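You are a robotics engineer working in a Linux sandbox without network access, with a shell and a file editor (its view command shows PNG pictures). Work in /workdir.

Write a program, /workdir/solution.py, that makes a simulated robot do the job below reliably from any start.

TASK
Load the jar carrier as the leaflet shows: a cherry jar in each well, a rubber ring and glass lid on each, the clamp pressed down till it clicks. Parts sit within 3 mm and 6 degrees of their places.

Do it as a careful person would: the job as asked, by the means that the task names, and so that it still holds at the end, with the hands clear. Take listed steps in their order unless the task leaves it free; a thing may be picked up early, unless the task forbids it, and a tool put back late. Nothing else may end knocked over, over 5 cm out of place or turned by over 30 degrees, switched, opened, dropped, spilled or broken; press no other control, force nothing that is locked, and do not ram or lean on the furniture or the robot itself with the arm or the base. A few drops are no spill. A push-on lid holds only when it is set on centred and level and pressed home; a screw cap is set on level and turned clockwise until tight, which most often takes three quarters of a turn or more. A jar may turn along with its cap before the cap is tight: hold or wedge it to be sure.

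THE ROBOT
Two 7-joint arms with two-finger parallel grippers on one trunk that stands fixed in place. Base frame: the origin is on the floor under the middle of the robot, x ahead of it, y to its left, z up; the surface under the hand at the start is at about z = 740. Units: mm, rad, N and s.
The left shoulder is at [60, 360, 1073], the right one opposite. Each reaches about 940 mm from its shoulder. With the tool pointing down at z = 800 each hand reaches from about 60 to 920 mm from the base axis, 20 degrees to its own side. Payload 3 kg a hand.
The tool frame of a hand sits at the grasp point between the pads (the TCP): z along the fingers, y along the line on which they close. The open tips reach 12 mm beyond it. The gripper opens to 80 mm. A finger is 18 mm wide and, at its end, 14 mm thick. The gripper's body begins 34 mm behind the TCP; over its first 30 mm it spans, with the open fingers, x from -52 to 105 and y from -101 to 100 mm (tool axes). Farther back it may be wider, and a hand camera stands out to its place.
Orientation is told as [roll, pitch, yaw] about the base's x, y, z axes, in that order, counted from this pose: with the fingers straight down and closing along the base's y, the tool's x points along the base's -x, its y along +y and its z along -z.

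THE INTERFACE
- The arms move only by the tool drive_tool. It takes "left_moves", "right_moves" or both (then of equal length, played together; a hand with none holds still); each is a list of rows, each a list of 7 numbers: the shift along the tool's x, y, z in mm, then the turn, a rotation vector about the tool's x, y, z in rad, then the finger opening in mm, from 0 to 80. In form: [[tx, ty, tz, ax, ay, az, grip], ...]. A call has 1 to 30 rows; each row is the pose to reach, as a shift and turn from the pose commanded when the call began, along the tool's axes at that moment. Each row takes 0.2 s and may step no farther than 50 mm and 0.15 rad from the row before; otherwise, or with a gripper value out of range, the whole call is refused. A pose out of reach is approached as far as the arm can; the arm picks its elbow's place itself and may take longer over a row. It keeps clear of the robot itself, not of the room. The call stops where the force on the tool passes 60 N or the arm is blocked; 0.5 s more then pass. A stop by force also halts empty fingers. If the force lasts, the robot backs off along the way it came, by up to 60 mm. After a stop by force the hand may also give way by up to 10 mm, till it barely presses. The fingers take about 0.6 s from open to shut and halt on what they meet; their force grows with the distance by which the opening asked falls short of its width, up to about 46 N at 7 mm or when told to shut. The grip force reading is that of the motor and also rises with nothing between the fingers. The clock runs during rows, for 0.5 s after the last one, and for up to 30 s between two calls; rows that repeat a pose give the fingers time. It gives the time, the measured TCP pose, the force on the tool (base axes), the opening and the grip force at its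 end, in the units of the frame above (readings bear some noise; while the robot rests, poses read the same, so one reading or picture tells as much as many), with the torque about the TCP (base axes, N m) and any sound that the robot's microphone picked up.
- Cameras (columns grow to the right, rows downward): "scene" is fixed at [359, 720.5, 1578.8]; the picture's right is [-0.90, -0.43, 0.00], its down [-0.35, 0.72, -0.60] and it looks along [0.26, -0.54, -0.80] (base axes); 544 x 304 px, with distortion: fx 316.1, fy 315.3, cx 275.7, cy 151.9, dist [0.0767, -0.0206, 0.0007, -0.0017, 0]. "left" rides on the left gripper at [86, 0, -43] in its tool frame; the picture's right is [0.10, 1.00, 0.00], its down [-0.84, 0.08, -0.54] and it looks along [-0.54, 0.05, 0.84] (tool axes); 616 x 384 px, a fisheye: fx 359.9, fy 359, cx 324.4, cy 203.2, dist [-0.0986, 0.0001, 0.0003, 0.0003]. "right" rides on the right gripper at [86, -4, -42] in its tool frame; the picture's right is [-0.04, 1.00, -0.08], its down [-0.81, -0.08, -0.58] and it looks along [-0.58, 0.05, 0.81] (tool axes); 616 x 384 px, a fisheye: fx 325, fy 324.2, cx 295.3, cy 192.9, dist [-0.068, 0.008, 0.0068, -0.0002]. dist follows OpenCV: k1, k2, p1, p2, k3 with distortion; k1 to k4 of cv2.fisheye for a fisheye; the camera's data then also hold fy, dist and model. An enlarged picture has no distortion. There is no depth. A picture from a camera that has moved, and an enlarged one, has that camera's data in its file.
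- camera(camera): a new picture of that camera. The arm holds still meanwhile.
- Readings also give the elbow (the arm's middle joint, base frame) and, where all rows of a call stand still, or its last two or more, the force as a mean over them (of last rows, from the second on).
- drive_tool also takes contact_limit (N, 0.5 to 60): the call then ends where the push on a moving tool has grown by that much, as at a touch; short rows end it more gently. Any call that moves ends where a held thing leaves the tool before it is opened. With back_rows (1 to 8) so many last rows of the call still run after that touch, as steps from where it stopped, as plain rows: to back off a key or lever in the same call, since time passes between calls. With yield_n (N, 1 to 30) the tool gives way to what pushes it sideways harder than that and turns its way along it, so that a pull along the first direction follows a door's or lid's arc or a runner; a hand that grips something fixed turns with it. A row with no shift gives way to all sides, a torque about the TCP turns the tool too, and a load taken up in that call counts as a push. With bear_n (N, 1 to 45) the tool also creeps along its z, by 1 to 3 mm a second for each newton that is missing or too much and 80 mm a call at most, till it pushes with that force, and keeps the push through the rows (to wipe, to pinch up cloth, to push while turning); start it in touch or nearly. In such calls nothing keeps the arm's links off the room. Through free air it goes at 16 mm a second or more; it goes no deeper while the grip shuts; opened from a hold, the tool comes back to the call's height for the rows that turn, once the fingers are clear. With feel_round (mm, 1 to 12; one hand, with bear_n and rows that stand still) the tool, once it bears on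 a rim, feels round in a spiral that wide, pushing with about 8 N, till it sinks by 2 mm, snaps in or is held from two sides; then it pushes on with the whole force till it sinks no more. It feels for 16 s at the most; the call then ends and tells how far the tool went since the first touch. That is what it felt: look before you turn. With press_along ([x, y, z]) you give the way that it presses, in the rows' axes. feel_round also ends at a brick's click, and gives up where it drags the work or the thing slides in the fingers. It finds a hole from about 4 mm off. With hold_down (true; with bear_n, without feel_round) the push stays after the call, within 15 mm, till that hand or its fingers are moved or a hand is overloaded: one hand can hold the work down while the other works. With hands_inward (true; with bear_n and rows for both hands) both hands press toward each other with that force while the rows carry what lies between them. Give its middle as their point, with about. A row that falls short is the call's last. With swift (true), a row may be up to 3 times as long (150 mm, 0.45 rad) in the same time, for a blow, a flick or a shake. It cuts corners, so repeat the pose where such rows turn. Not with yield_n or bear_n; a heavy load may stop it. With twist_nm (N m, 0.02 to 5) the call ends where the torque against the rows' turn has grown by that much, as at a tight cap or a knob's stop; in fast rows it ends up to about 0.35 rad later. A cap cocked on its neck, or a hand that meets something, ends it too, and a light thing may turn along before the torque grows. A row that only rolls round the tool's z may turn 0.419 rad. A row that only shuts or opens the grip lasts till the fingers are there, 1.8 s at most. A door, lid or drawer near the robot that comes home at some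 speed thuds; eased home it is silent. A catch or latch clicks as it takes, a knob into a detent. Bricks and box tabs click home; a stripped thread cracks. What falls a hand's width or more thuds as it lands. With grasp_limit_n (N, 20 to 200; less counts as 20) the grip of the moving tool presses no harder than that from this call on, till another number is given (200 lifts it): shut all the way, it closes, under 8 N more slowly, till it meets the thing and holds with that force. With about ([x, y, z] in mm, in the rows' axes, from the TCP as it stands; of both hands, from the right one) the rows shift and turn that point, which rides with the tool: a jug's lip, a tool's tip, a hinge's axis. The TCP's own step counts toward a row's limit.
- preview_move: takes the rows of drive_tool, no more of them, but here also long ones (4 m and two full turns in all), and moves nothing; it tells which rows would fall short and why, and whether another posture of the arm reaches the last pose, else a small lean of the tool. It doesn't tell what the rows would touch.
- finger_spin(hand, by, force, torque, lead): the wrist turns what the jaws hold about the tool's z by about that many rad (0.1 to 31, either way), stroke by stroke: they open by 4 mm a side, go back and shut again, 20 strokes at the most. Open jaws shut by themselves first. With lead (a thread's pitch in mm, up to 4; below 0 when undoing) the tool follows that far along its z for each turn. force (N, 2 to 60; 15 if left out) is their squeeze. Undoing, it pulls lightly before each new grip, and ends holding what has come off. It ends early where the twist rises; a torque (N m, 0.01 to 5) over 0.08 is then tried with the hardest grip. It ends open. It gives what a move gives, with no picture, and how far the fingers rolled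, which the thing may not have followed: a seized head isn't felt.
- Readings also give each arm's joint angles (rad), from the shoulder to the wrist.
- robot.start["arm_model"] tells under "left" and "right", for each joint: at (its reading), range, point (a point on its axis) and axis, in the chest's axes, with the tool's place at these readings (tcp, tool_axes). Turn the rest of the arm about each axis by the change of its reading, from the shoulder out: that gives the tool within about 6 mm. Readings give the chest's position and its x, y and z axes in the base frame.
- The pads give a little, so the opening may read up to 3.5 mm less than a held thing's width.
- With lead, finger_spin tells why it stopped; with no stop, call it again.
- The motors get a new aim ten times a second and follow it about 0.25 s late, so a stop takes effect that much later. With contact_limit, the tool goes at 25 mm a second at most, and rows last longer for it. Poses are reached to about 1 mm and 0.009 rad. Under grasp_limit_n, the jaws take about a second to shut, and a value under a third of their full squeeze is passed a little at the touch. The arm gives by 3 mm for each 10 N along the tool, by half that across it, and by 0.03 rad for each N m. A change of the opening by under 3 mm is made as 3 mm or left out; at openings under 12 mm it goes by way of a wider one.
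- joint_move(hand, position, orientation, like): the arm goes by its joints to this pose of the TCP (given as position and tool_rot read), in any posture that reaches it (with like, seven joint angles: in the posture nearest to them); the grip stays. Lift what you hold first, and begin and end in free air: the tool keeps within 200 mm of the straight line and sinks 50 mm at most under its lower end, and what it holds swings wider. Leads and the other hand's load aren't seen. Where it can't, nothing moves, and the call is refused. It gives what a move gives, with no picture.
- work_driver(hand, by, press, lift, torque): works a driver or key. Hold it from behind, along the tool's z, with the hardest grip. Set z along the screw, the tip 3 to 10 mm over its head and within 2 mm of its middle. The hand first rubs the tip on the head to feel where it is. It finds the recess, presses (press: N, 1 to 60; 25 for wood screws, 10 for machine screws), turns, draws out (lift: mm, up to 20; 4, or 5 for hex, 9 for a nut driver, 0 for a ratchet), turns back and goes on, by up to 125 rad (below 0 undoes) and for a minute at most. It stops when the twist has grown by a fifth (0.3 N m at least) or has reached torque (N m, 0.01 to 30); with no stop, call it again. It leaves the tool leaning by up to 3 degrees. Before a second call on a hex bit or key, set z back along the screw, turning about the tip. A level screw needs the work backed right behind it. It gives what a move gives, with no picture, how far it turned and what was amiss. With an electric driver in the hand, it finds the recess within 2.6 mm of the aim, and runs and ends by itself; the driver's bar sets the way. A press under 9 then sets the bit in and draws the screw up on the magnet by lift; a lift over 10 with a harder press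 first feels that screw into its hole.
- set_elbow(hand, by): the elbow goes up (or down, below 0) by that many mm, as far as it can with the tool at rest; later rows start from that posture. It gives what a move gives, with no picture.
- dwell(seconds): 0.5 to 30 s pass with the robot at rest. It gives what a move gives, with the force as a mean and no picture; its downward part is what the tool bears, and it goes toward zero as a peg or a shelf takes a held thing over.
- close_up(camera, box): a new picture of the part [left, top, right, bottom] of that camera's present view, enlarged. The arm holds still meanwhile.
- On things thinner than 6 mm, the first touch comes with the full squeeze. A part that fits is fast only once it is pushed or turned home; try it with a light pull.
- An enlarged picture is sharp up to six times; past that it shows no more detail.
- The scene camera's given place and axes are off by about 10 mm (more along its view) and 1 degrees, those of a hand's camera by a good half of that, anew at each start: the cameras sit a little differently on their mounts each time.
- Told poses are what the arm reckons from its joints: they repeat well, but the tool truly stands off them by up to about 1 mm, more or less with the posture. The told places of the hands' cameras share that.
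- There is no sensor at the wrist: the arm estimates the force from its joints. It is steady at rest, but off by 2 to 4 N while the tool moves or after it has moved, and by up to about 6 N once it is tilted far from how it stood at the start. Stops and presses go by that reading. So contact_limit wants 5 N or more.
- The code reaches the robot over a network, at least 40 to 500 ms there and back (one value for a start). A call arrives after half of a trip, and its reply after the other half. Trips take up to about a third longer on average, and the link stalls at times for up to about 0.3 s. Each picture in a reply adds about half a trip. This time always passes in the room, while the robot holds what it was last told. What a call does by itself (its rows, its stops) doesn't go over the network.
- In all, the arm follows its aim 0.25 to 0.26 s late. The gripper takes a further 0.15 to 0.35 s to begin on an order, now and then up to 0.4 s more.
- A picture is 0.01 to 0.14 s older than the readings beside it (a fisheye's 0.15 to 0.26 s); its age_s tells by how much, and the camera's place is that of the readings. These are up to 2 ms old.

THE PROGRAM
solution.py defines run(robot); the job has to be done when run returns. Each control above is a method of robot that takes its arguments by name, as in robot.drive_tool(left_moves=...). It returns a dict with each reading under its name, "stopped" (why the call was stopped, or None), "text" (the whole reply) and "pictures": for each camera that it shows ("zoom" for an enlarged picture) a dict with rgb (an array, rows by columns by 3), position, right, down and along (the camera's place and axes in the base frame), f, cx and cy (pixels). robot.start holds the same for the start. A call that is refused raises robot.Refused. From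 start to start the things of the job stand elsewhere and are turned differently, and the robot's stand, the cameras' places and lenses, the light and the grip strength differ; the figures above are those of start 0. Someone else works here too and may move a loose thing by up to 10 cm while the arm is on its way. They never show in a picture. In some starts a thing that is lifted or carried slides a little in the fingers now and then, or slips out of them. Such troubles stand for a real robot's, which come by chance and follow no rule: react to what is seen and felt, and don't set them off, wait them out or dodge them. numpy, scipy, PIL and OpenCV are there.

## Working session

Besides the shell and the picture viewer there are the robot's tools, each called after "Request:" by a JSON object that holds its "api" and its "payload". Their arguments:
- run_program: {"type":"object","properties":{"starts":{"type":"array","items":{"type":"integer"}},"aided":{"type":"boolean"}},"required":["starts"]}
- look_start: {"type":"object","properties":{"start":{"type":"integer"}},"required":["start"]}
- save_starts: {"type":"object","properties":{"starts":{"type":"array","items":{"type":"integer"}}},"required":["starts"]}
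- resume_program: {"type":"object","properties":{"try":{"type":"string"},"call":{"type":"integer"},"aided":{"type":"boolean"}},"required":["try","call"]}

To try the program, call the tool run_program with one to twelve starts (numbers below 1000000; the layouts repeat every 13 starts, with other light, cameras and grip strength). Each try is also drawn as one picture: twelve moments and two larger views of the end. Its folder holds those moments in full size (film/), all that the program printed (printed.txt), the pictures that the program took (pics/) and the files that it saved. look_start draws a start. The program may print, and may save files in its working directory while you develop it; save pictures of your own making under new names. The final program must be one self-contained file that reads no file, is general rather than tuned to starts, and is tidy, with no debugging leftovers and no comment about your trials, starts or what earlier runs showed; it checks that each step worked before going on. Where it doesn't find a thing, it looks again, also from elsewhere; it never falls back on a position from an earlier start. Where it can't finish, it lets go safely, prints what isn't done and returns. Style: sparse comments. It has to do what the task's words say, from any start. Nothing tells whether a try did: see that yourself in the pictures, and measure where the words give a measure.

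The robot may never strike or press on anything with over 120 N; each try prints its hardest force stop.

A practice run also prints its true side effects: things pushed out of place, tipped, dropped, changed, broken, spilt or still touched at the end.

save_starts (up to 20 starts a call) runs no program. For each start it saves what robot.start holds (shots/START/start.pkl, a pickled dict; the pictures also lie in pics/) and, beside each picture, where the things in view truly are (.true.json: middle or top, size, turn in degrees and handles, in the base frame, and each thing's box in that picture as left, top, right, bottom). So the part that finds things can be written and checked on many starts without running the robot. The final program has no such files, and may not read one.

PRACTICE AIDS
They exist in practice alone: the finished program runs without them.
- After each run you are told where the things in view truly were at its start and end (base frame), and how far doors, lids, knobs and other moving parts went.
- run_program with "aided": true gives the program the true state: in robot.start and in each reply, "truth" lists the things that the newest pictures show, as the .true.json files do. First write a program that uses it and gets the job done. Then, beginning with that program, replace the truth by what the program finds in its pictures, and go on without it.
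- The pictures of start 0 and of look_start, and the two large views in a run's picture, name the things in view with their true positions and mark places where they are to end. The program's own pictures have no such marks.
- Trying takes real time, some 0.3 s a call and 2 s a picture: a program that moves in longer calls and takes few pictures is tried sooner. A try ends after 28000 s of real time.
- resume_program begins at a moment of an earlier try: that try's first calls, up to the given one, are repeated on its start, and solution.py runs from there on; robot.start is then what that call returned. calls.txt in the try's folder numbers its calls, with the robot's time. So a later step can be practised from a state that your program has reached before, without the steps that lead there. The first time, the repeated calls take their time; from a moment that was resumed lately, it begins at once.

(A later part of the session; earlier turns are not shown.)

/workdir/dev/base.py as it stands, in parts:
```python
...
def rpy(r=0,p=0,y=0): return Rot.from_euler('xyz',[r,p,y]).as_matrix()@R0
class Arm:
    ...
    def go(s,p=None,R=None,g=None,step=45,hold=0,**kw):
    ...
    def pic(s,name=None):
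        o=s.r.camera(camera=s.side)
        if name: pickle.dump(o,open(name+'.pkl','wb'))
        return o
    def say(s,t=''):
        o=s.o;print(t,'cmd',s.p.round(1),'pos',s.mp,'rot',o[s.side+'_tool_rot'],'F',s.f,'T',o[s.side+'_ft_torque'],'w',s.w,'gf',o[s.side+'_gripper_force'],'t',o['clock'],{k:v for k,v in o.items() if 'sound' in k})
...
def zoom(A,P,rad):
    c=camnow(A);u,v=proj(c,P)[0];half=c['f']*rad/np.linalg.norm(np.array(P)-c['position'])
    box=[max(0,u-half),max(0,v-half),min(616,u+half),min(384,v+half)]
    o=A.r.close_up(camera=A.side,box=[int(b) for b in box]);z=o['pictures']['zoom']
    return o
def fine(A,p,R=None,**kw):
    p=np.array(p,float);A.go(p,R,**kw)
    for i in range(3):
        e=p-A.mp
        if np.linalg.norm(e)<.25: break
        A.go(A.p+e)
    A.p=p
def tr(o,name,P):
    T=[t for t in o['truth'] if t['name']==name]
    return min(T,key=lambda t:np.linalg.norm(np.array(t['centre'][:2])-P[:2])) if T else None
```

View /workdir/pics/a.png

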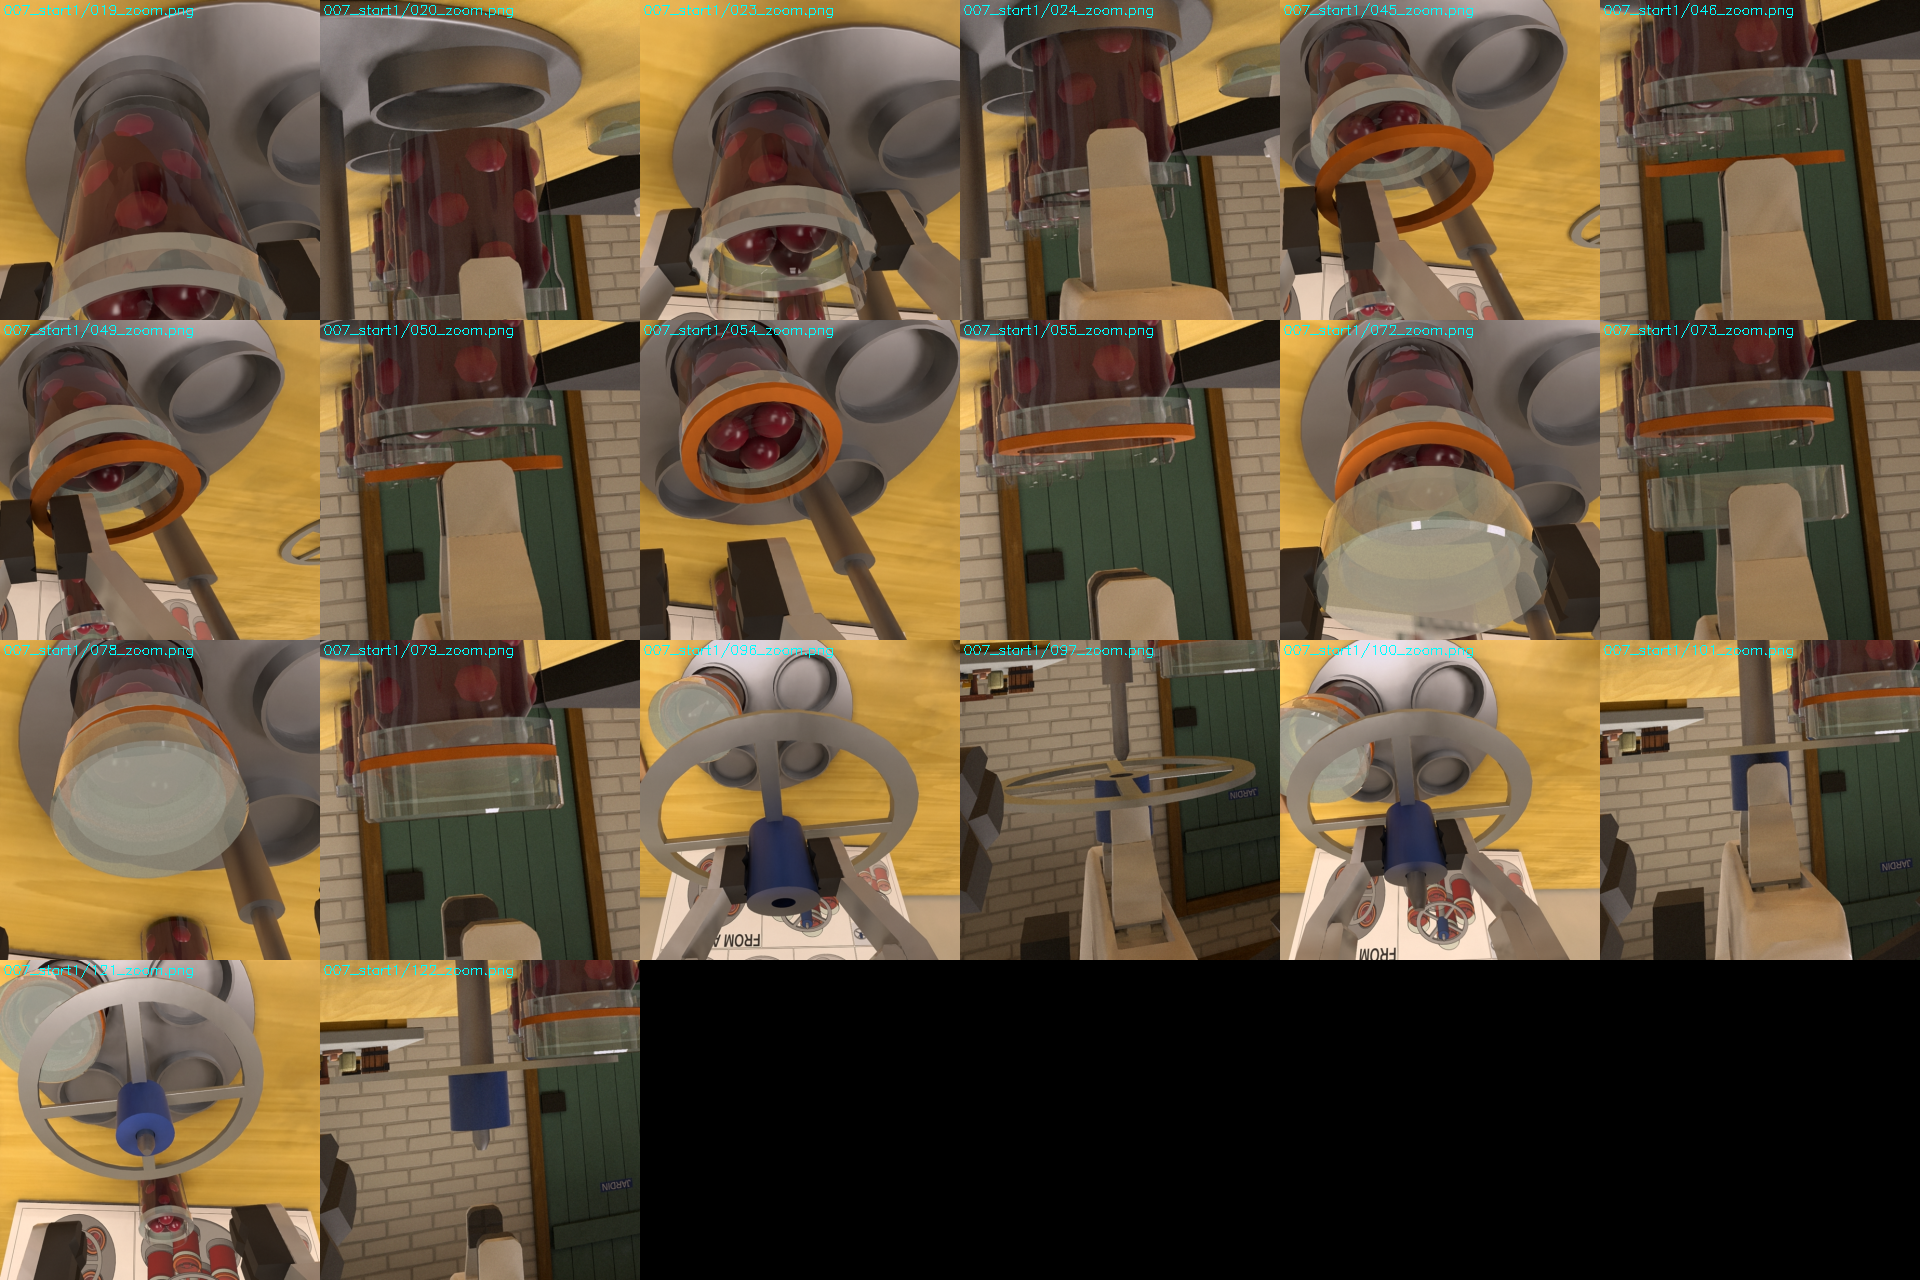

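```bash
cd /workdir; df -h . | tail -1; du -sh runs; cat dev/base.py > solution.py; cat >> solution.py <<'E'
def run(robot):
    A=Arm(robot,'right');O=Arm(robot,'left');Z=741
    S=np.array([60,-360.]);P=np.array([911,-178.]);az=np.arctan2(*(P-S)[::-1]);u=(P-S)/np.linalg.norm(P-S)
    rng=np.random.default_rng(0)
    for k in range(4):
        T=np.array([480,150,950.])+rng.uniform(-60,60,3);O.go(T,rpy(0,0,rng.uniform(-1,1)));E=[(O.mp-T).round(1)]
        O.go(hold=3);E.append((O.mp-T).round(1))
        for i in range(4):
            O.go(O.p+(T-O.mp)*(1 if k<2 else .6));E.append((O.mp-T).round(1))
        print(*E,(O.p-T).round(1))
    A.go([700,-220,900],rpy(0,0,az+1.5));A.go([700,-220,850],rpy(0,0,az+np.pi));A.say()
    first=1
    for lean in (0,.2,.35,.5,.65,.8):
        R=rpy(0,lean,az+np.pi);a=Rot.from_matrix(A.R.T@R).as_rotvec()
        rs=np.arange(765,915,5);rows=[[*map(float,A.R.T@(np.r_[S+u*r,Z+14]-A.p)),*map(float,a),80] for r in rs]
        o=robot.preview_move(right_moves=rows);print(lean,o['text'][:330 if first else 150]);first=0
    print([k for k in o])
    R=rpy(0,.6,az+np.pi);q=P-26.2*R[:2,1]
    A.go([*(q-60*u),Z+60],R,g=22);fine(A,[*q,Z+25],step=15);A.say('far');print(A.o['right_joint angles'])
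    A.go([*q,Z+5],step=1,contact_limit=5);A.say('touch');A.go(A.p+[0,0,.5]);A.go(g=0,hold=4,grasp_limit_n=20);A.say('grip')
    A.go([*(q-20*u),Z+50],step=10);print(tr(zoom(A,A.mp+26*A.R[:,1]+[0,0,-12],45),'rubber ring',P))
    A.go([*(q-120*u),Z+50],step=20);print(tr(zoom(A,A.mp+26*A.R[:,1]+[0,0,-12],45),'rubber ring',P))
    A.go([*(q-120*u),Z+16],step=10);A.go(g=20,hold=2);A.go([*(q-120*u),Z+80])
E
```

```text
/dev/vda        252G  1.5G   80G   2% /
66M	runs
```

Request:
{"api": "run_program", "payload": {"starts": [1], "aided": true}}

```text
start 1: the program ran to its end; ended at 54 s after 47 calls; force stops 0; side effects: none; picture: runs/008_start1/film.png
truly, at the start (base frame, mm): jar carrier middle [513.0, 199.0, 804.0], turned -69.0 degrees; cherry jar middle [359.0, 371.0, 778.0], turned 95.0 degrees; rubber ring middle [362.0, -38.0, 742.0], turned -117.0 degrees; glass lid middle [349.0, 177.0, 748.0], turned -72.0 degrees; cherry jar middle [316.0, 470.0, 778.0], turned 139.0 degrees; rubber ring middle [442.0, -109.0, 742.0], turned 60.0 degrees; glass lid middle [561.0, -206.0, 748.0], turned 16.0 degrees; cherry jar middle [687.0, 276.0, 778.0], turned -162.0 degrees; rubber ring middle [751.0, -20.0, 742.0], turned -157.0 degrees; glass lid middle [730.0, -129.0, 748.0], turned -97.0 degrees; cherry jar middle [551.0, 407.0, 778.0], turned -86.0 degrees; rubber ring middle [911.0, -178.0, 742.0], turned -48.0 degrees; glass lid middle [527.0, -117.0, 748.0], turned 68.0 degrees; lid clamp middle [545.0, 551.0, 755.0], turned -88.0 degrees; leaflet middle [833.0, 324.0, 870.0], turned -81.0 degrees; ring stand middle [531.0, 13.0, 751.0], turned -80.0 degrees
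truly, at the end (base frame, mm): jar carrier middle [513.0, 199.0, 804.0], turned -69.0 degrees; cherry jar middle [359.0, 371.0, 778.0], turned 95.0 degrees; rubber ring middle [362.0, -38.0, 742.0], turned -117.0 degrees; glass lid middle [349.0, 177.0, 748.0], turned -72.0 degrees; cherry jar middle [316.0, 470.0, 778.0], turned 139.0 degrees; rubber ring middle [442.0, -109.0, 742.0], turned 60.0 degrees; glass lid middle [561.0, -206.0, 748.0], turned 16.0 degrees; cherry jar middle [687.0, 276.0, 778.0], turned -162.0 degrees; rubber ring middle [751.0, -20.0, 742.0], turned -157.0 degrees; glass lid middle [730.0, -129.0, 748.0], turned -97.0 degrees; cherry jar middle [551.0, 407.0, 778.0], turned -86.0 degrees; rubber ring middle [797.0, -204.0, 742.0], turned -41.0 degrees; glass lid middle [527.0, -117.0, 748.0], turned 68.0 degrees; lid clamp middle [545.0, 551.0, 755.0], turned -88.0 degrees; ring stand middle [531.0, 13.0, 751.0], turned -80.0 degrees; leaflet middle [833.0, 324.0, 870.0], turned -81.0 degrees
0.4 -0.2 -0.2] [ 0.5  0.5 -0.1] [-0.3 -0.3 -0.1] [-0.2 -0.2 -0.1] [0.4 0.5 0.7] [0.4 0.3 0.5]
[ 0.2  0.2 -0.1] [ 0.1  0.2 -0.3] [ 0.1  0.2 -0.3] [ 0.2  0.2 -0.3] [-0.1 -0.1  0.7] [-0.1 -0.1  0.6] [-0.1 -0.3  0.1]
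[-0.5 -1.3 -0.1] [ 0.2 -0.7 -0.4] [-0.2  0.4 -0.4] [-0.2  0.2  0.6] [ 0.1 -0.3  0.1] [ 0.1 -0.1  0.2] [ 0.   0.3 -0. ]
 cmd [ 700. -220.  850.] pos [ 699.8 -219.7  849.7] rot [0.003, -0.002, -2.931] F [-1.2  0.7  0.3] T [-0.03, 0.04, 0.0] w 79.9 gf 0.0 t 34.0 {}
0 right hand would fall short: row 9, 10, 11, 12, 13, 14, 15, 16, 17, 18, 19, 20, 21, 22, 23, 24, 25, 26, 27, 28, 29, 30 (row 9: the arm is stretched; short by 7.0 mm and 0.0 rad; no clear posture reaches the last pose from here)
0.2 right hand would fall short: row 16, 17, 18, 19, 20, 21, 22, 23, 24, 25, 26, 27, 28, 29, 30 (row 16: the arm is stretched; short by 6.0 mm and 0.0 rad
0.35 right hand would fall short: row 20, 21, 22, 23, 24, 25, 26, 27, 28, 29, 30 (row 20: the arm is stretched; short by 4.0 mm and 0.0 rad; no clear postu
0.5 right hand would fall short: row 24, 25, 26, 27, 28, 29, 30 (row 24: the arm is stretched; short by 7.0 mm and 0.0 rad; no clear posture reaches the l
0.65 right hand would fall short: row 26, 27, 28, 29, 30 (row 26: the arm is stretched; short by 6.0 mm and 0.0 rad; no clear posture reaches the last pose
0.8 right hand would fall short: row 27, 28, 29, 30 (row 27: the arm is stretched; short by 6.0 mm and 0.0 rad; no clear posture reaches the last pose fro
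['stopped', 'text', 'right hand would fall short', 'truth', 'pictures']
far cmd [ 905.5 -152.4  766. ] pos [ 905.8 -152.   766.1] rot [0.0, 0.597, -2.934] F [-1.3 -0.5  0.9] T [0.18, 0.29, 0.1] w 22.0 gf 0.0 t 40.5 {}
[0.054, 1.419, 0.356, 0.803, -0.658, 0.391, -2.803]
STOP stopped in row 14 (right hand): the force on the tool changed by as much as was asked; the commanded pose now lies on the row's line, as far along as the tool got
touch cmd [ 905.8 -151.7  755.7] pos [ 905.8 -151.7  755.7] rot [0.002, 0.597, -2.934] F [-0.6 -0.2  1. ] T [0.03, 0.27, 0.24] w 22.0 gf 0.0 t 44.0 {}
grip cmd [ 905.8 -151.7  756.2] pos [ 905.9 -151.7  755.8] rot [0.0, 0.597, -2.934] F [-0.7 -0.2  1.1] T [0.06, 0.29, 0.25] w 4.9 gf 22.4 t 46.8 {}
{'name': 'rubber ring', 'centre': [893.0, -183.0, 776.0], 'size': [58.0, 58.0, 3.0], 'yaw': -41.0, 'tilt': 5, 'foot_top_z': [772.0, 780.0]}
{'name': 'rubber ring', 'centre': [796.0, -204.0, 776.0], 'size': [58.0, 58.0, 3.0], 'yaw': -41.0, 'tilt': 4, 'foot_top_z': [772.0, 780.0]}
```

```bash
cd /workdir; d=$(ls -d runs/* | tail -1); head -5 $d/printed.txt | cut -c1-260
```

```text
[-0.3 -0.8 -0.3] [ 0.1 -0.5  0.1] [ 0.1 -0.5  0.1] [ 0.2  1.1 -0.2] [-0.1 -0.4 -0. ] [-0.1 -0.3 -0. ] [-0.2  0.2  0.1]
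[-0.3 -0.3 -0.3] [-0.4 -0.2 -0.2] [ 0.5  0.5 -0.1] [-0.3 -0.3 -0.1] [-0.2 -0.2 -0.1] [0.4 0.5 0.7] [0.4 0.3 0.5]
[ 0.2  0.2 -0.1] [ 0.1  0.2 -0.3] [ 0.1  0.2 -0.3] [ 0.2  0.2 -0.3] [-0.1 -0.1  0.7] [-0.1 -0.1  0.6] [-0.1 -0.3  0.1]
[-0.5 -1.3 -0.1] [ 0.2 -0.7 -0.4] [-0.2  0.4 -0.4] [-0.2  0.2  0.6] [ 0.1 -0.3  0.1] [ 0.1 -0.1  0.2] [ 0.   0.3 -0. ]
 cmd [ 700. -220.  850.] pos [ 699.8 -219.7  849.7] rot [0.003, -0.002, -2.931] F [-1.2  0.7  0.3] T [-0.03, 0.04, 0.0] w 79.9 gf 0.0 t 34.0 {}
```

```bash
cd /workdir; cat dev/base.py > solution.py; cat >> solution.py <<'E'
def run(robot):
    L=Arm(robot,'left');Rr=Arm(robot,'right');T={};out=[]
    def keep(o,tag,side,P=None):
        for t in o['truth']:
            if not any(k[0]==t['name'] and np.linalg.norm(np.subtract(k[1],t['centre']))<20 for k in T): T[(t['name'],tuple(t['centre']))]=t
        p=o['pictures'].get('zoom') or o['pictures'][side]
        out.append(dict(tag=tag,side=side,pic=p,P=P,pos=o.get(side+'_position'),rot=o.get(side+'_tool_rot'),truth=o['truth']))
    for A,pts in ((Rr,[(560,-30,0),(350,-30,.25),(560,-340,0),(350,-400,.25)]),(L,[(560,280,0),(350,280,.25),(560,600,0),(350,600,.25)])):
        for x,y,p in pts:
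            A.go([x,y,1120],rpy(0,p,0),hold=2);keep(A.pic(),'survey',A.side)
    th=lambda n:[np.array(t['centre']) for t in T.values() if t['name']==n]
    Z=[t for t in T.values() if t['name']=='jar carrier'][0]['foot_top_z'][0]
    rng=np.random.default_rng(int(abs(robot.start['left_position'][0])*10))
    def view(A,P,h,yaw,dx,dy,rad,tag):
        R=rpy(0,0,yaw);cur=A.o[A.side+'_tool_rot'][2] if not hasattr(A,'yaw') else A.yaw
        p=np.r_[P[:2],Z+h]+R@[dx,dy,0]
        if abs(yaw-cur)>2.5: A.go((A.p+p)/2,rpy(0,0,(yaw+cur)/2))
        A.yaw=yaw;A.go(p,R,hold=2);keep(zoom(A,P,rad),tag,A.side,P)
    for A,sg,home in ((Rr,-1,[480,-170]),(L,1,[430,150])):
        P=min([p for p in th('rubber ring') if p[2]<Z+4],key=lambda p:np.linalg.norm(p[:2]-home))
        az=np.arctan2(P[1]-360*sg,P[0]-60)
        if np.hypot(P[1]-360*sg,P[0]-60)<750 and (P[0]<650 or sg<0):
            A.go([P[0]-60,P[1],1100])
            for h,y,dx,dy in ((280,0,60,130),(280,0,60,-130),(120,0,10,0),(120,1.5*sg,10,0),(120,-1.4*sg,30,0),(120,-2.9*sg,10,0)):
                view(A,P,h,az+y,dx,dy,45,'cal')
            view(A,P,170,az,30,0,90,'ring')
        if sg<0:
            for P in sorted(th('glass lid'),key=lambda p:np.linalg.norm(p[:2]-home))[:2]:
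                view(A,P,170,rng.uniform(-1,1),30,0,90,'lid');view(A,P,60,A.yaw,0,0,42,'lid');A.go(A.p+[0,0,110])
            A.go([400,-300,1100]);A.go([350,-450,1100],rpy())
    for P in sorted(th('cherry jar'),key=lambda p:p[0])[:3]:
        view(L,P,220,rng.uniform(-1,1),30,0,90,'jar');view(L,P,125,L.yaw,0,0,50,'jar');L.go(L.p+[0,0,90])
    P=th('lid clamp')[0]
    if P[0]<760: view(L,P,170,0,30,0,90,'clamp')
    P=th('jar carrier')[0]
    for y in (-1,0,1): view(L,P-[0,0,45],230,y*(.4 if P[0]>600 else 1),40,0,125,'carrier')
    pickle.dump((out,list(T.values())),open('data.pkl','wb'))
E
```

```text
(no output)
```

Request:
{"api": "run_program", "payload": {"starts": [0,2,3,4,5,6,7,8,9,10,11,12], "aided": true}}

```text
start 0: the program ran to its end; ended at 124 s after 83 calls; force stops 0; side effects: none; picture: runs/009_start0/film.png
truly, at the start (base frame, mm): jar carrier middle [717.0, 199.0, 800.0], turned -82.0 degrees; cherry jar middle [516.0, 208.0, 775.0], turned -97.0 degrees; rubber ring middle [497.0, -17.0, 746.0], turned -39.0 degrees; glass lid middle [758.0, -131.0, 746.0], turned -152.0 degrees; cherry jar middle [557.0, 378.0, 775.0], turned 20.0 degrees; rubber ring middle [867.0, 145.0, 741.0], turned 7.0 degrees; glass lid middle [603.0, -104.0, 746.0], turned 91.0 degrees; cherry jar middle [663.0, 451.0, 775.0], turned -78.0 degrees; rubber ring middle [531.0, -204.0, 741.0], turned 127.0 degrees; glass lid middle [841.0, 70.0, 746.0], turned 96.0 degrees; cherry jar middle [630.0, 551.0, 775.0], turned -97.0 degrees; rubber ring middle [692.0, -260.0, 741.0], turned 86.0 degrees; glass lid middle [789.0, -250.0, 746.0], turned 124.0 degrees; lid clamp middle [902.0, 448.0, 753.0], turned 75.0 degrees; ring stand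 middle [665.0, 4.0, 751.0], turned -91.0 degrees
truly, at the end (base frame, mm): jar carrier middle [717.0, 199.0, 800.0], turned -82.0 degrees; cherry jar middle [516.0, 208.0, 775.0], turned -97.0 degrees; rubber ring middle [497.0, -17.0, 746.0], turned -39.0 degrees; glass lid middle [758.0, -131.0, 746.0], turned -152.0 degrees; cherry jar middle [557.0, 378.0, 775.0], turned 20.0 degrees; rubber ring middle [867.0, 145.0, 741.0], turned 7.0 degrees; glass lid middle [603.0, -104.0, 746.0], turned 91.0 degrees; cherry jar middle [663.0, 451.0, 775.0], turned -78.0 degrees; rubber ring middle [531.0, -204.0, 741.0], turned 127.0 degrees; glass lid middle [841.0, 70.0, 746.0], turned 96.0 degrees; cherry jar middle [630.0, 551.0, 775.0], turned -97.0 degrees; rubber ring middle [692.0, -260.0, 741.0], turned 86.0 degrees; glass lid middle [789.0, -250.0, 746.0], turned 124.0 degrees; lid clamp middle [902.0, 448.0, 753.0], turned 75.0 degrees; ring stand middle [665.0, 4.0, 751.0], turned -91.0 degrees; leaflet middle [1038.0, 81.0, 868.0], turned -81.0 degrees

start 2: the program ran to its end; ended at 117 s after 85 calls; force stops 0; side effects: none; picture: runs/009_start2/film.png
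truly, at the start (base frame, mm): jar carrier middle [575.0, 301.0, 794.0], turned -87.0 degrees; cherry jar middle [339.0, 418.0, 768.0], turned -157.0 degrees; rubber ring middle [543.0, -166.0, 735.0], turned 180.0 degrees; glass lid middle [405.0, 193.0, 740.0], turned -90.0 degrees; cherry jar middle [368.0, 628.0, 768.0], turned -18.0 degrees; rubber ring middle [735.0, -123.0, 735.0], turned -13.0 degrees; glass lid middle [507.0, -104.0, 740.0], turned -170.0 degrees; cherry jar middle [421.0, 474.0, 768.0], turned -52.0 degrees; rubber ring middle [636.0, -184.0, 735.0], turned -131.0 degrees; glass lid middle [660.0, 19.0, 740.0], turned 64.0 degrees; cherry jar middle [364.0, 320.0, 768.0], turned 96.0 degrees; rubber ring middle [860.0, -30.0, 735.0], turned -24.0 degrees; glass lid middle [501.0, -15.0, 740.0], turned 19.0 degrees; lid clamp middle [558.0, 540.0, 747.0], turned -78.0 degrees; ring stand middle [527.0, 103.0, 744.0], turned -71.0 degrees; leaflet middle [862.0, 306.0, 856.0], turned -85.0 degrees
truly, at the end (base frame, mm): jar carrier middle [575.0, 301.0, 794.0], turned -87.0 degrees; cherry jar middle [339.0, 418.0, 768.0], turned -157.0 degrees; rubber ring middle [543.0, -166.0, 735.0], turned 180.0 degrees; glass lid middle [405.0, 193.0, 740.0], turned -90.0 degrees; cherry jar middle [368.0, 628.0, 768.0], turned -18.0 degrees; rubber ring middle [735.0, -123.0, 735.0], turned -13.0 degrees; glass lid middle [507.0, -104.0, 740.0], turned -170.0 degrees; cherry jar middle [421.0, 474.0, 768.0], turned -52.0 degrees; rubber ring middle [636.0, -184.0, 735.0], turned -131.0 degrees; glass lid middle [660.0, 19.0, 740.0], turned 64.0 degrees; cherry jar middle [364.0, 320.0, 768.0], turned 96.0 degrees; rubber ring middle [860.0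, -30.0, 735.0], turned -24.0 degrees; glass lid middle [501.0, -15.0, 740.0], turned 19.0 degrees; lid clamp middle [558.0, 540.0, 747.0], turned -78.0 degrees; ring stand middle [527.0, 103.0, 744.0], turned -71.0 degrees; leaflet middle [862.0, 306.0, 856.0], turned -85.0 degrees

start 3: the program ran to its end; ended at 151 s after 85 calls; force stops 0; side effects: none; picture: runs/009_start3/film.png
truly, at the start (base frame, mm): jar carrier middle [622.0, 295.0, 793.0], turned 1.0 degrees; cherry jar middle [433.0, 382.0, 767.0], turned -132.0 degrees; rubber ring middle [416.0, 301.0, 732.0], turned -146.0 degrees; glass lid middle [458.0, -17.0, 737.0], turned -6.0 degrees; cherry jar middle [470.0, 518.0, 767.0], turned -109.0 degrees; rubber ring middle [767.0, -5.0, 732.0], turned -26.0 degrees; glass lid middle [386.0, 13.0, 737.0], turned 13.0 degrees; cherry jar middle [429.0, 680.0, 767.0], turned 25.0 degrees; rubber ring middle [505.0, -187.0, 732.0], turned 78.0 degrees; glass lid middle [542.0, 1.0, 737.0], turned -145.0 degrees; cherry jar middle [524.0, 704.0, 767.0], turned -164.0 degrees; rubber ring middle [402.0, 205.0, 732.0], turned 146.0 degrees; glass lid middle [623.0, -59.0, 737.0], turned 135.0 degrees; lid clamp middle [697.0, 574.0, 745.0], turned 106.0 degrees; ring stand middle [554.0, 115.0, 741.0], turned 97.0 degrees
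truly, at the end (base frame, mm): jar carrier middle [622.0, 295.0, 793.0], turned 1.0 degrees; cherry jar middle [433.0, 382.0, 767.0], turned -132.0 degrees; rubber ring middle [416.0, 301.0, 732.0], turned -146.0 degrees; glass lid middle [458.0, -17.0, 737.0], turned -6.0 degrees; cherry jar middle [470.0, 518.0, 767.0], turned -109.0 degrees; rubber ring middle [767.0, -5.0, 732.0], turned -26.0 degrees; glass lid middle [386.0, 13.0, 737.0], turned 13.0 degrees; cherry jar middle [429.0, 680.0, 767.0], turned 25.0 degrees; rubber ring middle [505.0, -187.0, 732.0], turned 78.0 degrees; glass lid middle [542.0, 1.0, 737.0], turned -145.0 degrees; cherry jar middle [524.0, 704.0, 767.0], turned -164.0 degrees; rubber ring middle [402.0, 205.0, 732.0], turned 146.0 degrees; glass lid middle [623.0, -59.0, 737.0], turned 135.0 degrees; lid clamp middle [697.0, 574.0, 745.0], turned 106.0 degrees; ring stand middle [554.0, 115.0, 741.0], turned 97.0 degrees; leaflet middle [883.0, 309.0, 864.0], turned -87.0 degrees

start 4: the program ran to its end; ended at 125 s after 85 calls; force stops 0; side effects: none; picture: runs/009_start4/film.png
truly, at the start (base frame, mm): jar carrier middle [516.0, 239.0, 803.0], turned -83.0 degrees; cherry jar middle [322.0, 365.0, 778.0], turned 159.0 degrees; rubber ring middle [548.0, -60.0, 743.0], turned -13.0 degrees; glass lid middle [389.0, 111.0, 749.0], turned 60.0 degrees; cherry jar middle [388.0, 441.0, 778.0], turned 7.0 degrees; rubber ring middle [860.0, -23.0, 743.0], turned 64.0 degrees; glass lid middle [544.0, -166.0, 749.0], turned -144.0 degrees; cherry jar middle [322.0, 577.0, 778.0], turned -4.0 degrees; rubber ring middle [669.0, -104.0, 743.0], turned 138.0 degrees; glass lid middle [454.0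, -42.0, 749.0], turned 157.0 degrees; cherry jar middle [657.0, 438.0, 778.0], turned -21.0 degrees; rubber ring middle [330.0, 220.0, 743.0], turned 68.0 degrees; glass lid middle [715.0, 82.0, 749.0], turned -162.0 degrees; lid clamp middle [481.0, 581.0, 756.0], turned 172.0 degrees; ring stand middle [519.0, 53.0, 752.0], turned 101.0 degrees; leaflet middle [870.0, 302.0, 865.0], turned -76.0 degrees
truly, at the end (base frame, mm): jar carrier middle [516.0, 239.0, 803.0], turned -83.0 degrees; cherry jar middle [322.0, 365.0, 778.0], turned 159.0 degrees; rubber ring middle [548.0, -60.0, 743.0], turned -13.0 degrees; glass lid middle [389.0, 111.0, 749.0], turned 60.0 degrees; cherry jar middle [388.0, 441.0, 778.0], turned 7.0 degrees; rubber ring middle [860.0, -23.0, 743.0], turned 64.0 degrees; glass lid middle [544.0, -166.0, 749.0], turned -144.0 degrees; cherry jar middle [322.0, 577.0, 778.0], turned -4.0 degrees; rubber ring middle [669.0, -104.0, 743.0], turned 138.0 degrees; glass lid middle [454.0, -42.0, 749.0], turned 157.0 degrees; cherry jar middle [657.0, 438.0, 778.0], turned -21.0 degrees; rubber ring middle [330.0, 220.0, 743.0], turned 68.0 degrees; glass lid middle [715.0, 82.0, 749.0], turned -162.0 degrees; lid clamp middle [481.0, 581.0, 756.0], turned 172.0 degrees; ring stand middle [519.0, 53.0, 752.0], turned 101.0 degrees

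start 5: the program crashed; ended at 96 s after 66 calls; force stops 0; side effects: none; picture: runs/009_start5/film.png
truly, at the start (base frame, mm): jar carrier middle [582.0, 362.0, 810.0], turned -99.0 degrees; cherry jar middle [408.0, 399.0, 783.0], turned -3.0 degrees; rubber ring middle [347.0, 42.0, 746.0], turned 42.0 degrees; glass lid middle [391.0, 252.0, 752.0], turned 117.0 degrees; cherry jar middle [295.0, 561.0, 783.0], turned 158.0 degrees; rubber ring middle [480.0, -204.0, 746.0], turned -49.0 degrees; glass lid middle [462.0, -78.0, 752.0], turned -90.0 degrees; cherry jar middle [424.0, 510.0, 783.0], turned -33.0 degrees; rubber ring middle [577.0, 24.0, 746.0], turned 66.0 degrees; glass lid middle [554.0, -102.0, 752.0], turned -45.0 degrees; cherry jar middle [363.0, 661.0, 783.0], turned -67.0 degrees; rubber ring middle [764.0, 124.0, 746.0], turned 102.0 degrees; glass lid middle [688.0, 23.0, 752.0], turned 98.0 degrees; lid clamp middle [534.0, 697.0, 760.0], turned 89.0 degrees; ring stand middle [534.0, 166.0, 757.0], turned -72.0 degrees
truly, at the end (base frame, mm): jar carrier middle [582.0, 362.0, 810.0], turned -99.0 degrees; cherry jar middle [408.0, 399.0, 783.0], turned -3.0 degrees; rubber ring middle [347.0, 42.0, 746.0], turned 42.0 degrees; glass lid middle [391.0, 252.0, 752.0], turned 117.0 degrees; cherry jar middle [295.0, 561.0, 783.0], turned 158.0 degrees; rubber ring middle [480.0, -204.0, 746.0], turned -49.0 degrees; glass lid middle [462.0, -78.0, 752.0], turned -90.0 degrees; cherry jar middle [424.0, 510.0, 783.0], turned -33.0 degrees; rubber ring middle [577.0, 24.0, 746.0], turned 66.0 degrees; glass lid middle [554.0, -102.0, 752.0], turned -45.0 degrees; cherry jar middle [363.0, 661.0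, 783.0], turned -67.0 degrees; rubber ring middle [764.0, 124.0, 746.0], turned 102.0 degrees; glass lid middle [688.0, 23.0, 752.0], turned 98.0 degrees; lid clamp middle [534.0, 697.0, 760.0], turned 89.0 degrees; ring stand middle [534.0, 166.0, 757.0], turned -72.0 degrees
Traceback (most recent call last):
  File "solution.py", line 89, in run
    view(L,P,220,rng.uniform(-1,1),30,0,90,'jar');view(L,P,125,L.yaw,0,0,50,'jar');L.go(L.p+[0,0,90])
                                                  ~~~~^^^^^^^^^^^^^^^^^^^^^^^^^^^^
  File "solution.py", line 75, in view
    A.yaw=yaw;A.go(p,R,hold=2);keep(zoom(A,P,rad),tag,A.side,P)
                                    ~~~~^^^^^^^^^
  File "solution.py", line 46, in zoom
    o=A.r.close_up(camera=A.side,box=[int(b) for b in box]);z=o['pictures']['zoom']
Refused: -32 is not a number from 0 to 384

start 6: the program ran to its end; ended at 121 s after 85 calls; force stops 0; side effects: none; picture: runs/009_start6/film.png
truly, at the start (base frame, mm): jar carrier middle [499.0, 311.0, 805.0], turned -94.0 degrees; cherry jar middle [439.0, 473.0, 779.0], turned -155.0 degrees; rubber ring middle [390.0, -10.0, 744.0], turned -179.0 degrees; glass lid middle [340.0, 242.0, 750.0], turned -23.0 degrees; cherry jar middle [287.0, 571.0, 779.0], turned 30.0 degrees; rubber ring middle [694.0, 160.0, 744.0], turned -149.0 degrees; glass lid middle [450.0, -144.0, 750.0], turned 105.0 degrees; cherry jar middle [375.0, 579.0, 779.0], turned 101.0 degrees; rubber ring middle [761.0, 91.0, 744.0], turned 88.0 degrees; glass lid middle [506.0, 0.0, 750.0], turned -139.0 degrees; cherry jar middle [323.0, 351.0, 779.0], turned 82.0 degrees; rubber ring middle [650.0, 433.0, 744.0], turned -148.0 degrees; glass lid middle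 [615.0, 0.0, 750.0], turned -58.0 degrees; lid clamp middle [603.0, 575.0, 757.0], turned -68.0 degrees; ring stand middle [506.0, 112.0, 753.0], turned -74.0 degrees; leaflet middle [839.0, 363.0, 867.0], turned -78.0 degrees
truly, at the end (base frame, mm): jar carrier middle [499.0, 311.0, 805.0], turned -94.0 degrees; cherry jar middle [439.0, 473.0, 779.0], turned -155.0 degrees; rubber ring middle [390.0, -10.0, 744.0], turned -179.0 degrees; glass lid middle [340.0, 242.0, 750.0], turned -23.0 degrees; cherry jar middle [287.0, 571.0, 779.0], turned 30.0 degrees; rubber ring middle [694.0, 160.0, 744.0], turned -149.0 degrees; glass lid middle [450.0, -144.0, 750.0], turned 105.0 degrees; cherry jar middle [375.0, 579.0, 779.0], turned 101.0 degrees; rubber ring middle [761.0, 91.0, 744.0], turned 88.0 degrees; glass lid middle [506.0, 0.0, 750.0], turned -139.0 degrees; cherry jar middle [323.0, 351.0, 779.0], turned 82.0 degrees; rubber ring middle [650.0, 433.0, 744.0], turned -148.0 degrees; glass lid middle [615.0, 0.0, 750.0], turned -58.0 degrees; lid clamp middle [603.0, 575.0, 757.0], turned -68.0 degrees; ring stand middle [506.0, 112.0, 753.0], turned -74.0 degrees

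start 7: the program ran to its end; ended at 82 s after 66 calls; force stops 0; side effects: none; picture: runs/009_start7/film.png
truly, at the start (base frame, mm): jar carrier middle [686.0, 148.0, 796.0], turned -99.0 degrees; cherry jar middle [511.0, 238.0, 769.0], turned -55.0 degrees; rubber ring middle [826.0, -26.0, 732.0], turned 172.0 degrees; glass lid middle [665.0, -277.0, 738.0], turned -23.0 degrees; cherry jar middle [522.0, 376.0, 769.0], turned 118.0 degrees; rubber ring middle [760.0, -110.0, 732.0], turned -80.0 degrees; glass lid middle [482.0, -119.0, 738.0], turned -64.0 degrees; cherry jar middle [636.0, 355.0, 769.0], turned -84.0 degrees; rubber ring middle [717.0, -206.0, 732.0], turned -141.0 degrees; glass lid middle [656.0, -116.0, 738.0], turned -106.0 degrees; cherry jar middle [556.0, 508.0, 769.0], turned 40.0 degrees; rubber ring middle [842.0, -198.0, 732.0], turned -126.0 degrees; glass lid middle [568.0, -239.0, 738.0], turned 99.0 degrees; lid clamp middle [889.0, 432.0, 745.0], turned 2.0 degrees; ring stand middle [630.0, -11.0, 742.0], turned -94.0 degrees
truly, at the end (base frame, mm): jar carrier middle [686.0, 148.0, 796.0], turned -99.0 degrees; cherry jar middle [511.0, 238.0, 769.0], turned -55.0 degrees; rubber ring middle [826.0, -26.0, 732.0], turned 172.0 degrees; glass lid middle [665.0, -277.0, 738.0], turned -23.0 degrees; cherry jar middle [522.0, 376.0, 769.0], turned 118.0 degrees; rubber ring middle [760.0, -110.0, 732.0], turned -80.0 degrees; glass lid middle [482.0, -119.0, 738.0], turned -64.0 degrees; cherry jar middle [636.0, 355.0, 769.0], turned -84.0 degrees; rubber ring middle [717.0, -206.0, 732.0], turned -141.0 degrees; glass lid middle [656.0, -116.0, 738.0], turned -106.0 degrees; cherry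 jar middle [556.0, 508.0, 769.0], turned 40.0 degrees; rubber ring middle [842.0, -198.0, 732.0], turned -126.0 degrees; glass lid middle [568.0, -239.0, 738.0], turned 99.0 degrees; lid clamp middle [889.0, 432.0, 745.0], turned 2.0 degrees; ring stand middle [630.0, -11.0, 742.0], turned -94.0 degrees; leaflet middle [983.0, 56.0, 862.0], turned -91.0 degrees

start 8: the program ran to its end; ended at 120 s after 85 calls; force stops 0; side effects: none; picture: runs/009_start8/film.png
truly, at the start (base frame, mm): jar carrier middle [532.0, 331.0, 792.0], turned -78.0 degrees; cherry jar middle [451.0, 765.0, 768.0], turned 62.0 degrees; rubber ring middle [573.0, 76.0, 736.0], turned -147.0 degrees; glass lid middle [448.0, 27.0, 741.0], turned -92.0 degrees; cherry jar middle [354.0, 325.0, 768.0], turned -151.0 degrees; rubber ring middle [720.0, 294.0, 736.0], turned 101.0 degrees; glass lid middle [468.0, -80.0, 741.0], turned 169.0 degrees; cherry jar middle [442.0, 595.0, 768.0], turned -101.0 degrees; rubber ring middle [625.0, -68.0, 736.0], turned -27.0 degrees; glass lid middle [676.0, -1.0, 741.0], turned 6.0 degrees; cherry jar middle [401.0, 504.0, 768.0], turned 77.0 degrees; rubber ring middle [861.0, 37.0, 736.0], turned 24.0 degrees; glass lid middle [657.0, 75.0, 741.0], turned 134.0 degrees; lid clamp middle [638.0, 549.0, 747.0], turned -41.0 degrees; ring stand middle [517.0, 171.0, 746.0], turned -82.0 degrees; leaflet middle [888.0, 329.0, 858.0], turned -79.0 degrees
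truly, at the end (base frame, mm): jar carrier middle [532.0, 331.0, 792.0], turned -78.0 degrees; cherry jar middle [451.0, 765.0, 768.0], turned 62.0 degrees; rubber ring middle [573.0, 76.0, 736.0], turned -147.0 degrees; glass lid middle [448.0, 27.0, 741.0], turned -92.0 degrees; cherry jar middle [354.0, 325.0, 768.0], turned -151.0 degrees; rubber ring middle [720.0, 294.0, 736.0], turned 101.0 degrees; glass lid middle [468.0, -80.0, 741.0], turned 169.0 degrees; cherry jar middle [442.0, 595.0, 768.0], turned -101.0 degrees; rubber ring middle [625.0, -68.0, 736.0], turned -27.0 degrees; glass lid middle [676.0, -1.0, 741.0], turned 6.0 degrees; cherry jar middle [401.0, 504.0, 768.0], turned 77.0 degrees; rubber ring middle [861.0, 37.0, 736.0], turned 24.0 degrees; glass lid middle [657.0, 75.0, 741.0], turned 134.0 degrees; lid clamp middle [638.0, 549.0, 747.0], turned -41.0 degrees; ring stand middle [517.0, 171.0, 746.0], turned -82.0 degrees; leaflet middle [888.0, 329.0, 858.0], turned -79.0 degrees

start 9: the program ran to its end; ended at 149 s after 85 calls; force stops 0; side effects: none; picture: runs/009_start9/film.png
truly, at the start (base frame, mm): jar carrier middle [741.0, 218.0, 803.0], turned -88.0 degrees; cherry jar middle [502.0, 355.0, 777.0], turned -80.0 degrees; rubber ring middle [504.0, 248.0, 743.0], turned 36.0 degrees; glass lid middle [575.0, -96.0, 748.0], turned -59.0 degrees; cherry jar middle [460.0, 527.0, 777.0], turned -77.0 degrees; rubber ring middle [517.0, 165.0, 743.0], turned -152.0 degrees; glass lid middle [544.0, -167.0, 748.0], turned -168.0 degrees; cherry jar middle [573.0, 440.0, 777.0], turned -20.0 degrees; rubber ring middle [849.0, -212.0, 743.0], turned 18.0 degrees; glass lid middle [683.0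, -274.0, 748.0], turned -86.0 degrees; cherry jar middle [634.0, 601.0, 777.0], turned -106.0 degrees; rubber ring middle [859.0, 10.0, 743.0], turned -174.0 degrees; glass lid middle [687.0, -99.0, 748.0], turned -96.0 degrees; lid clamp middle [755.0, 476.0, 755.0], turned -77.0 degrees; ring stand middle [655.0, 3.0, 752.0], turned -88.0 degrees
truly, at the end (base frame, mm): jar carrier middle [741.0, 218.0, 803.0], turned -88.0 degrees; cherry jar middle [502.0, 355.0, 777.0], turned -80.0 degrees; rubber ring middle [504.0, 248.0, 743.0], turned 36.0 degrees; glass lid middle [575.0, -96.0, 748.0], turned -59.0 degrees; cherry jar middle [460.0, 527.0, 777.0], turned -77.0 degrees; rubber ring middle [517.0, 165.0, 743.0], turned -152.0 degrees; glass lid middle [544.0, -167.0, 748.0], turned -168.0 degrees; cherry jar middle [573.0, 440.0, 777.0], turned -20.0 degrees; rubber ring middle [849.0, -212.0, 743.0], turned 18.0 degrees; glass lid middle [683.0, -274.0, 748.0], turned -86.0 degrees; cherry jar middle [634.0, 601.0, 777.0], turned -106.0 degrees; rubber ring middle [859.0, 10.0, 743.0], turned -174.0 degrees; glass lid middle [687.0, -99.0, 748.0], turned -96.0 degrees; lid clamp middle [755.0, 476.0, 755.0], turned -77.0 degrees; ring stand middle [655.0, 3.0, 752.0], turned -88.0 degrees; leaflet middle [1006.0, 233.0, 865.0], turned -78.0 degrees

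start 10: the program ran to its end; ended at 117 s after 83 calls; force stops 0; side effects: none; picture: runs/009_start10/film.png
truly, at the start (base frame, mm): jar carrier middle [750.0, 64.0, 808.0], turned -19.0 degrees; cherry jar middle [809.0, 411.0, 783.0], turned -154.0 degrees; rubber ring middle [499.0, -152.0, 749.0], turned 55.0 degrees; glass lid middle [564.0, -196.0, 754.0], turned 157.0 degrees; cherry jar middle [569.0, 189.0, 783.0], turned -13.0 degrees; rubber ring middle [600.0, -405.0, 749.0], turned 44.0 degrees; glass lid middle [449.0, -251.0, 754.0], turned -15.0 degrees; cherry jar middle [558.0, 105.0, 783.0], turned -129.0 degrees; rubber ring middle [734.0, -430.0, 749.0], turned -63.0 degrees; glass lid middle [555.0, 34.0, 754.0], turned -126.0 degrees; cherry jar middle [712.0, 220.0, 783.0], turned -23.0 degrees; rubber ring middle [831.0, -354.0, 749.0], turned -108.0 degrees; glass lid middle [848.0, -175.0, 754.0], turned -3.0 degrees; lid clamp middle [813.0, 264.0, 761.0], turned -102.0 degrees; ring stand middle [605.0, -77.0, 758.0], turned -100.0 degrees
truly, at the end (base frame, mm): jar carrier middle [750.0, 64.0, 808.0], turned -19.0 degrees; cherry jar middle [809.0, 411.0, 783.0], turned -154.0 degrees; rubber ring middle [499.0, -152.0, 749.0], turned 55.0 degrees; glass lid middle [564.0, -196.0, 754.0], turned 157.0 degrees; cherry jar middle [569.0, 189.0, 783.0], turned -13.0 degrees; rubber ring middle [600.0, -405.0, 749.0], turned 44.0 degrees; glass lid middle [449.0, -251.0, 754.0], turned -15.0 degrees; cherry jar middle [558.0, 105.0, 783.0], turned -129.0 degrees; rubber ring middle [734.0, -430.0, 749.0], turned -63.0 degrees; glass lid middle [555.0, 34.0, 754.0], turned -126.0 degrees; cherry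 jar middle [712.0, 220.0, 783.0], turned -23.0 degrees; rubber ring middle [831.0, -354.0, 749.0], turned -108.0 degrees; glass lid middle [848.0, -175.0, 754.0], turned -3.0 degrees; lid clamp middle [813.0, 264.0, 761.0], turned -102.0 degrees; ring stand middle [605.0, -77.0, 758.0], turned -100.0 degrees; leaflet middle [1054.0, 63.0, 877.0], turned -100.0 degrees

start 11: the program crashed; ended at 24 s after 19 calls; force stops 0; side effects: none; picture: runs/009_start11/film.png
truly, at the start (base frame, mm): jar carrier middle [668.0, 145.0, 812.0], turned -77.0 degrees; cherry jar middle [462.0, 360.0, 786.0], turned -145.0 degrees; rubber ring middle [678.0, -269.0, 751.0], turned 142.0 degrees; glass lid middle [502.0, 105.0, 757.0], turned -51.0 degrees; cherry jar middle [463.0, 246.0, 786.0], turned -40.0 degrees; rubber ring middle [667.0, -143.0, 751.0], turned -116.0 degrees; glass lid middle [433.0, -178.0, 757.0], turned -80.0 degrees; cherry jar middle [577.0, 324.0, 786.0], turned 75.0 degrees; rubber ring middle [846.0, -130.0, 751.0], turned 114.0 degrees; glass lid middle [549.0, -160.0, 757.0], turned -39.0 degrees; cherry jar middle [505.0, 481.0, 786.0], turned 51.0 degrees; rubber ring middle [829.0, -219.0, 751.0], turned 167.0 degrees; glass lid middle [499.0, -341.0, 757.0], turned 134.0 degrees; lid clamp middle [674.0, 490.0, 764.0], turned 23.0 degrees; leaflet middle [940.0, 163.0, 893.0], turned -91.0 degrees; ring stand middle [520.0, -22.0, 760.0], turned -101.0 degrees
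truly, at the end (base frame, mm): jar carrier middle [668.0, 145.0, 812.0], turned -77.0 degrees; cherry jar middle [462.0, 360.0, 786.0], turned -145.0 degrees; rubber ring middle [678.0, -269.0, 751.0], turned 142.0 degrees; glass lid middle [502.0, 105.0, 757.0], turned -51.0 degrees; cherry jar middle [463.0, 246.0, 786.0], turned -40.0 degrees; rubber ring middle [667.0, -143.0, 751.0], turned -116.0 degrees; glass lid middle [433.0, -178.0, 757.0], turned -80.0 degrees; cherry jar middle [577.0, 324.0, 786.0], turned 75.0 degrees; rubber ring middle [846.0, -130.0, 751.0], turned 114.0 degrees; glass lid middle [549.0, -160.0, 757.0], turned -39.0 degrees; cherry jar middle [505.0, 481.0, 786.0], turned 51.0 degrees; rubber ring middle [829.0, -219.0, 751.0], turned 167.0 degrees; glass lid middle [499.0, -341.0, 757.0], turned 134.0 degrees; lid clamp middle [674.0, 490.0, 764.0], turned 23.0 degrees; leaflet middle [940.0, 163.0, 893.0], turned -91.0 degrees; ring stand middle [520.0, -22.0, 760.0], turned -101.0 degrees
Traceback (most recent call last):
  File "solution.py", line 82, in run
    view(A,P,h,az+y,dx,dy,45,'cal')
    ~~~~^^^^^^^^^^^^^^^^^^^^^^^^^^^
  File "solution.py", line 75, in view
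    A.yaw=yaw;A.go(p,R,hold=2);keep(zoom(A,P,rad),tag,A.side,P)
                                    ~~~~^^^^^^^^^
  File "solution.py", line 46, in zoom
    o=A.r.close_up(camera=A.side,box=[int(b) for b in box]);z=o['pictures']['zoom']
Refused: -60 is not a number from 0 to 384

start 12: the program ran to its end; ended at 126 s after 85 calls; force stops 0; side effects: none; picture: runs/009_start12/film.png
truly, at the start (base frame, mm): jar carrier middle [513.0, 396.0, 799.0], turned -64.0 degrees; cherry jar middle [403.0, 555.0, 772.0], turned -83.0 degrees; rubber ring middle [400.0, 116.0, 736.0], turned 13.0 degrees; glass lid middle [769.0, 164.0, 742.0], turned 92.0 degrees; cherry jar middle [393.0, 750.0, 772.0], turned 81.0 degrees; rubber ring middle [652.0, -43.0, 736.0], turned 66.0 degrees; glass lid middle [555.0, -82.0, 742.0], turned 147.0 degrees; cherry jar middle [328.0, 503.0, 772.0], turned -69.0 degrees; rubber ring middle [390.0, 252.0, 736.0], turned 82.0 degrees; glass lid middle [601.0, 58.0, 742.0], turned 18.0 degrees; cherry jar middle [366.0, 351.0, 772.0], turned -63.0 degrees; rubber ring middle [550.0, 553.0, 736.0], turned 66.0 degrees; glass lid middle [491.0, 45.0, 742.0], turned 95.0 degrees; lid clamp middle [545.0, 713.0, 749.0], turned 76.0 degrees; ring stand middle [555.0, 203.0, 745.0], turned -77.0 degrees; leaflet middle [839.0, 553.0, 865.0], turned -67.0 degrees
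truly, at the end (base frame, mm): jar carrier middle [513.0, 396.0, 799.0], turned -64.0 degrees; cherry jar middle [403.0, 555.0, 772.0], turned -83.0 degrees; rubber ring middle [400.0, 116.0, 736.0], turned 13.0 degrees; glass lid middle [769.0, 164.0, 742.0], turned 92.0 degrees; cherry jar middle [393.0, 750.0, 772.0], turned 81.0 degrees; rubber ring middle [652.0, -43.0, 736.0], turned 66.0 degrees; glass lid middle [555.0, -82.0, 742.0], turned 147.0 degrees; cherry jar middle [328.0, 503.0, 772.0], turned -69.0 degrees; rubber ring middle [390.0, 252.0, 736.0], turned 82.0 degrees; glass lid middle [601.0, 58.0, 742.0], turned 18.0 degrees; cherry jar middle [366.0, 351.0, 772.0], turned -63.0 degrees; rubber ring middle [550.0, 553.0, 736.0], turned 66.0 degrees; glass lid middle [491.0, 45.0, 742.0], turned 95.0 degrees; lid clamp middle [545.0, 713.0, 749.0], turned 76.0 degrees; ring stand middle [555.0, 203.0, 745.0], turned -77.0 degrees; leaflet middle [839.0, 553.0, 865.0], turned -67.0 degrees
```

```bash
cd /workdir; ls runs
```

```text
002_start1
003_start1
004_start1
005_start1
006_start1
007_start1
008_start1
009_start0
009_start10
009_start11
009_start12
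009_start2
009_start3
009_start4
009_start5
009_start6
009_start7
009_start8
009_start9
```

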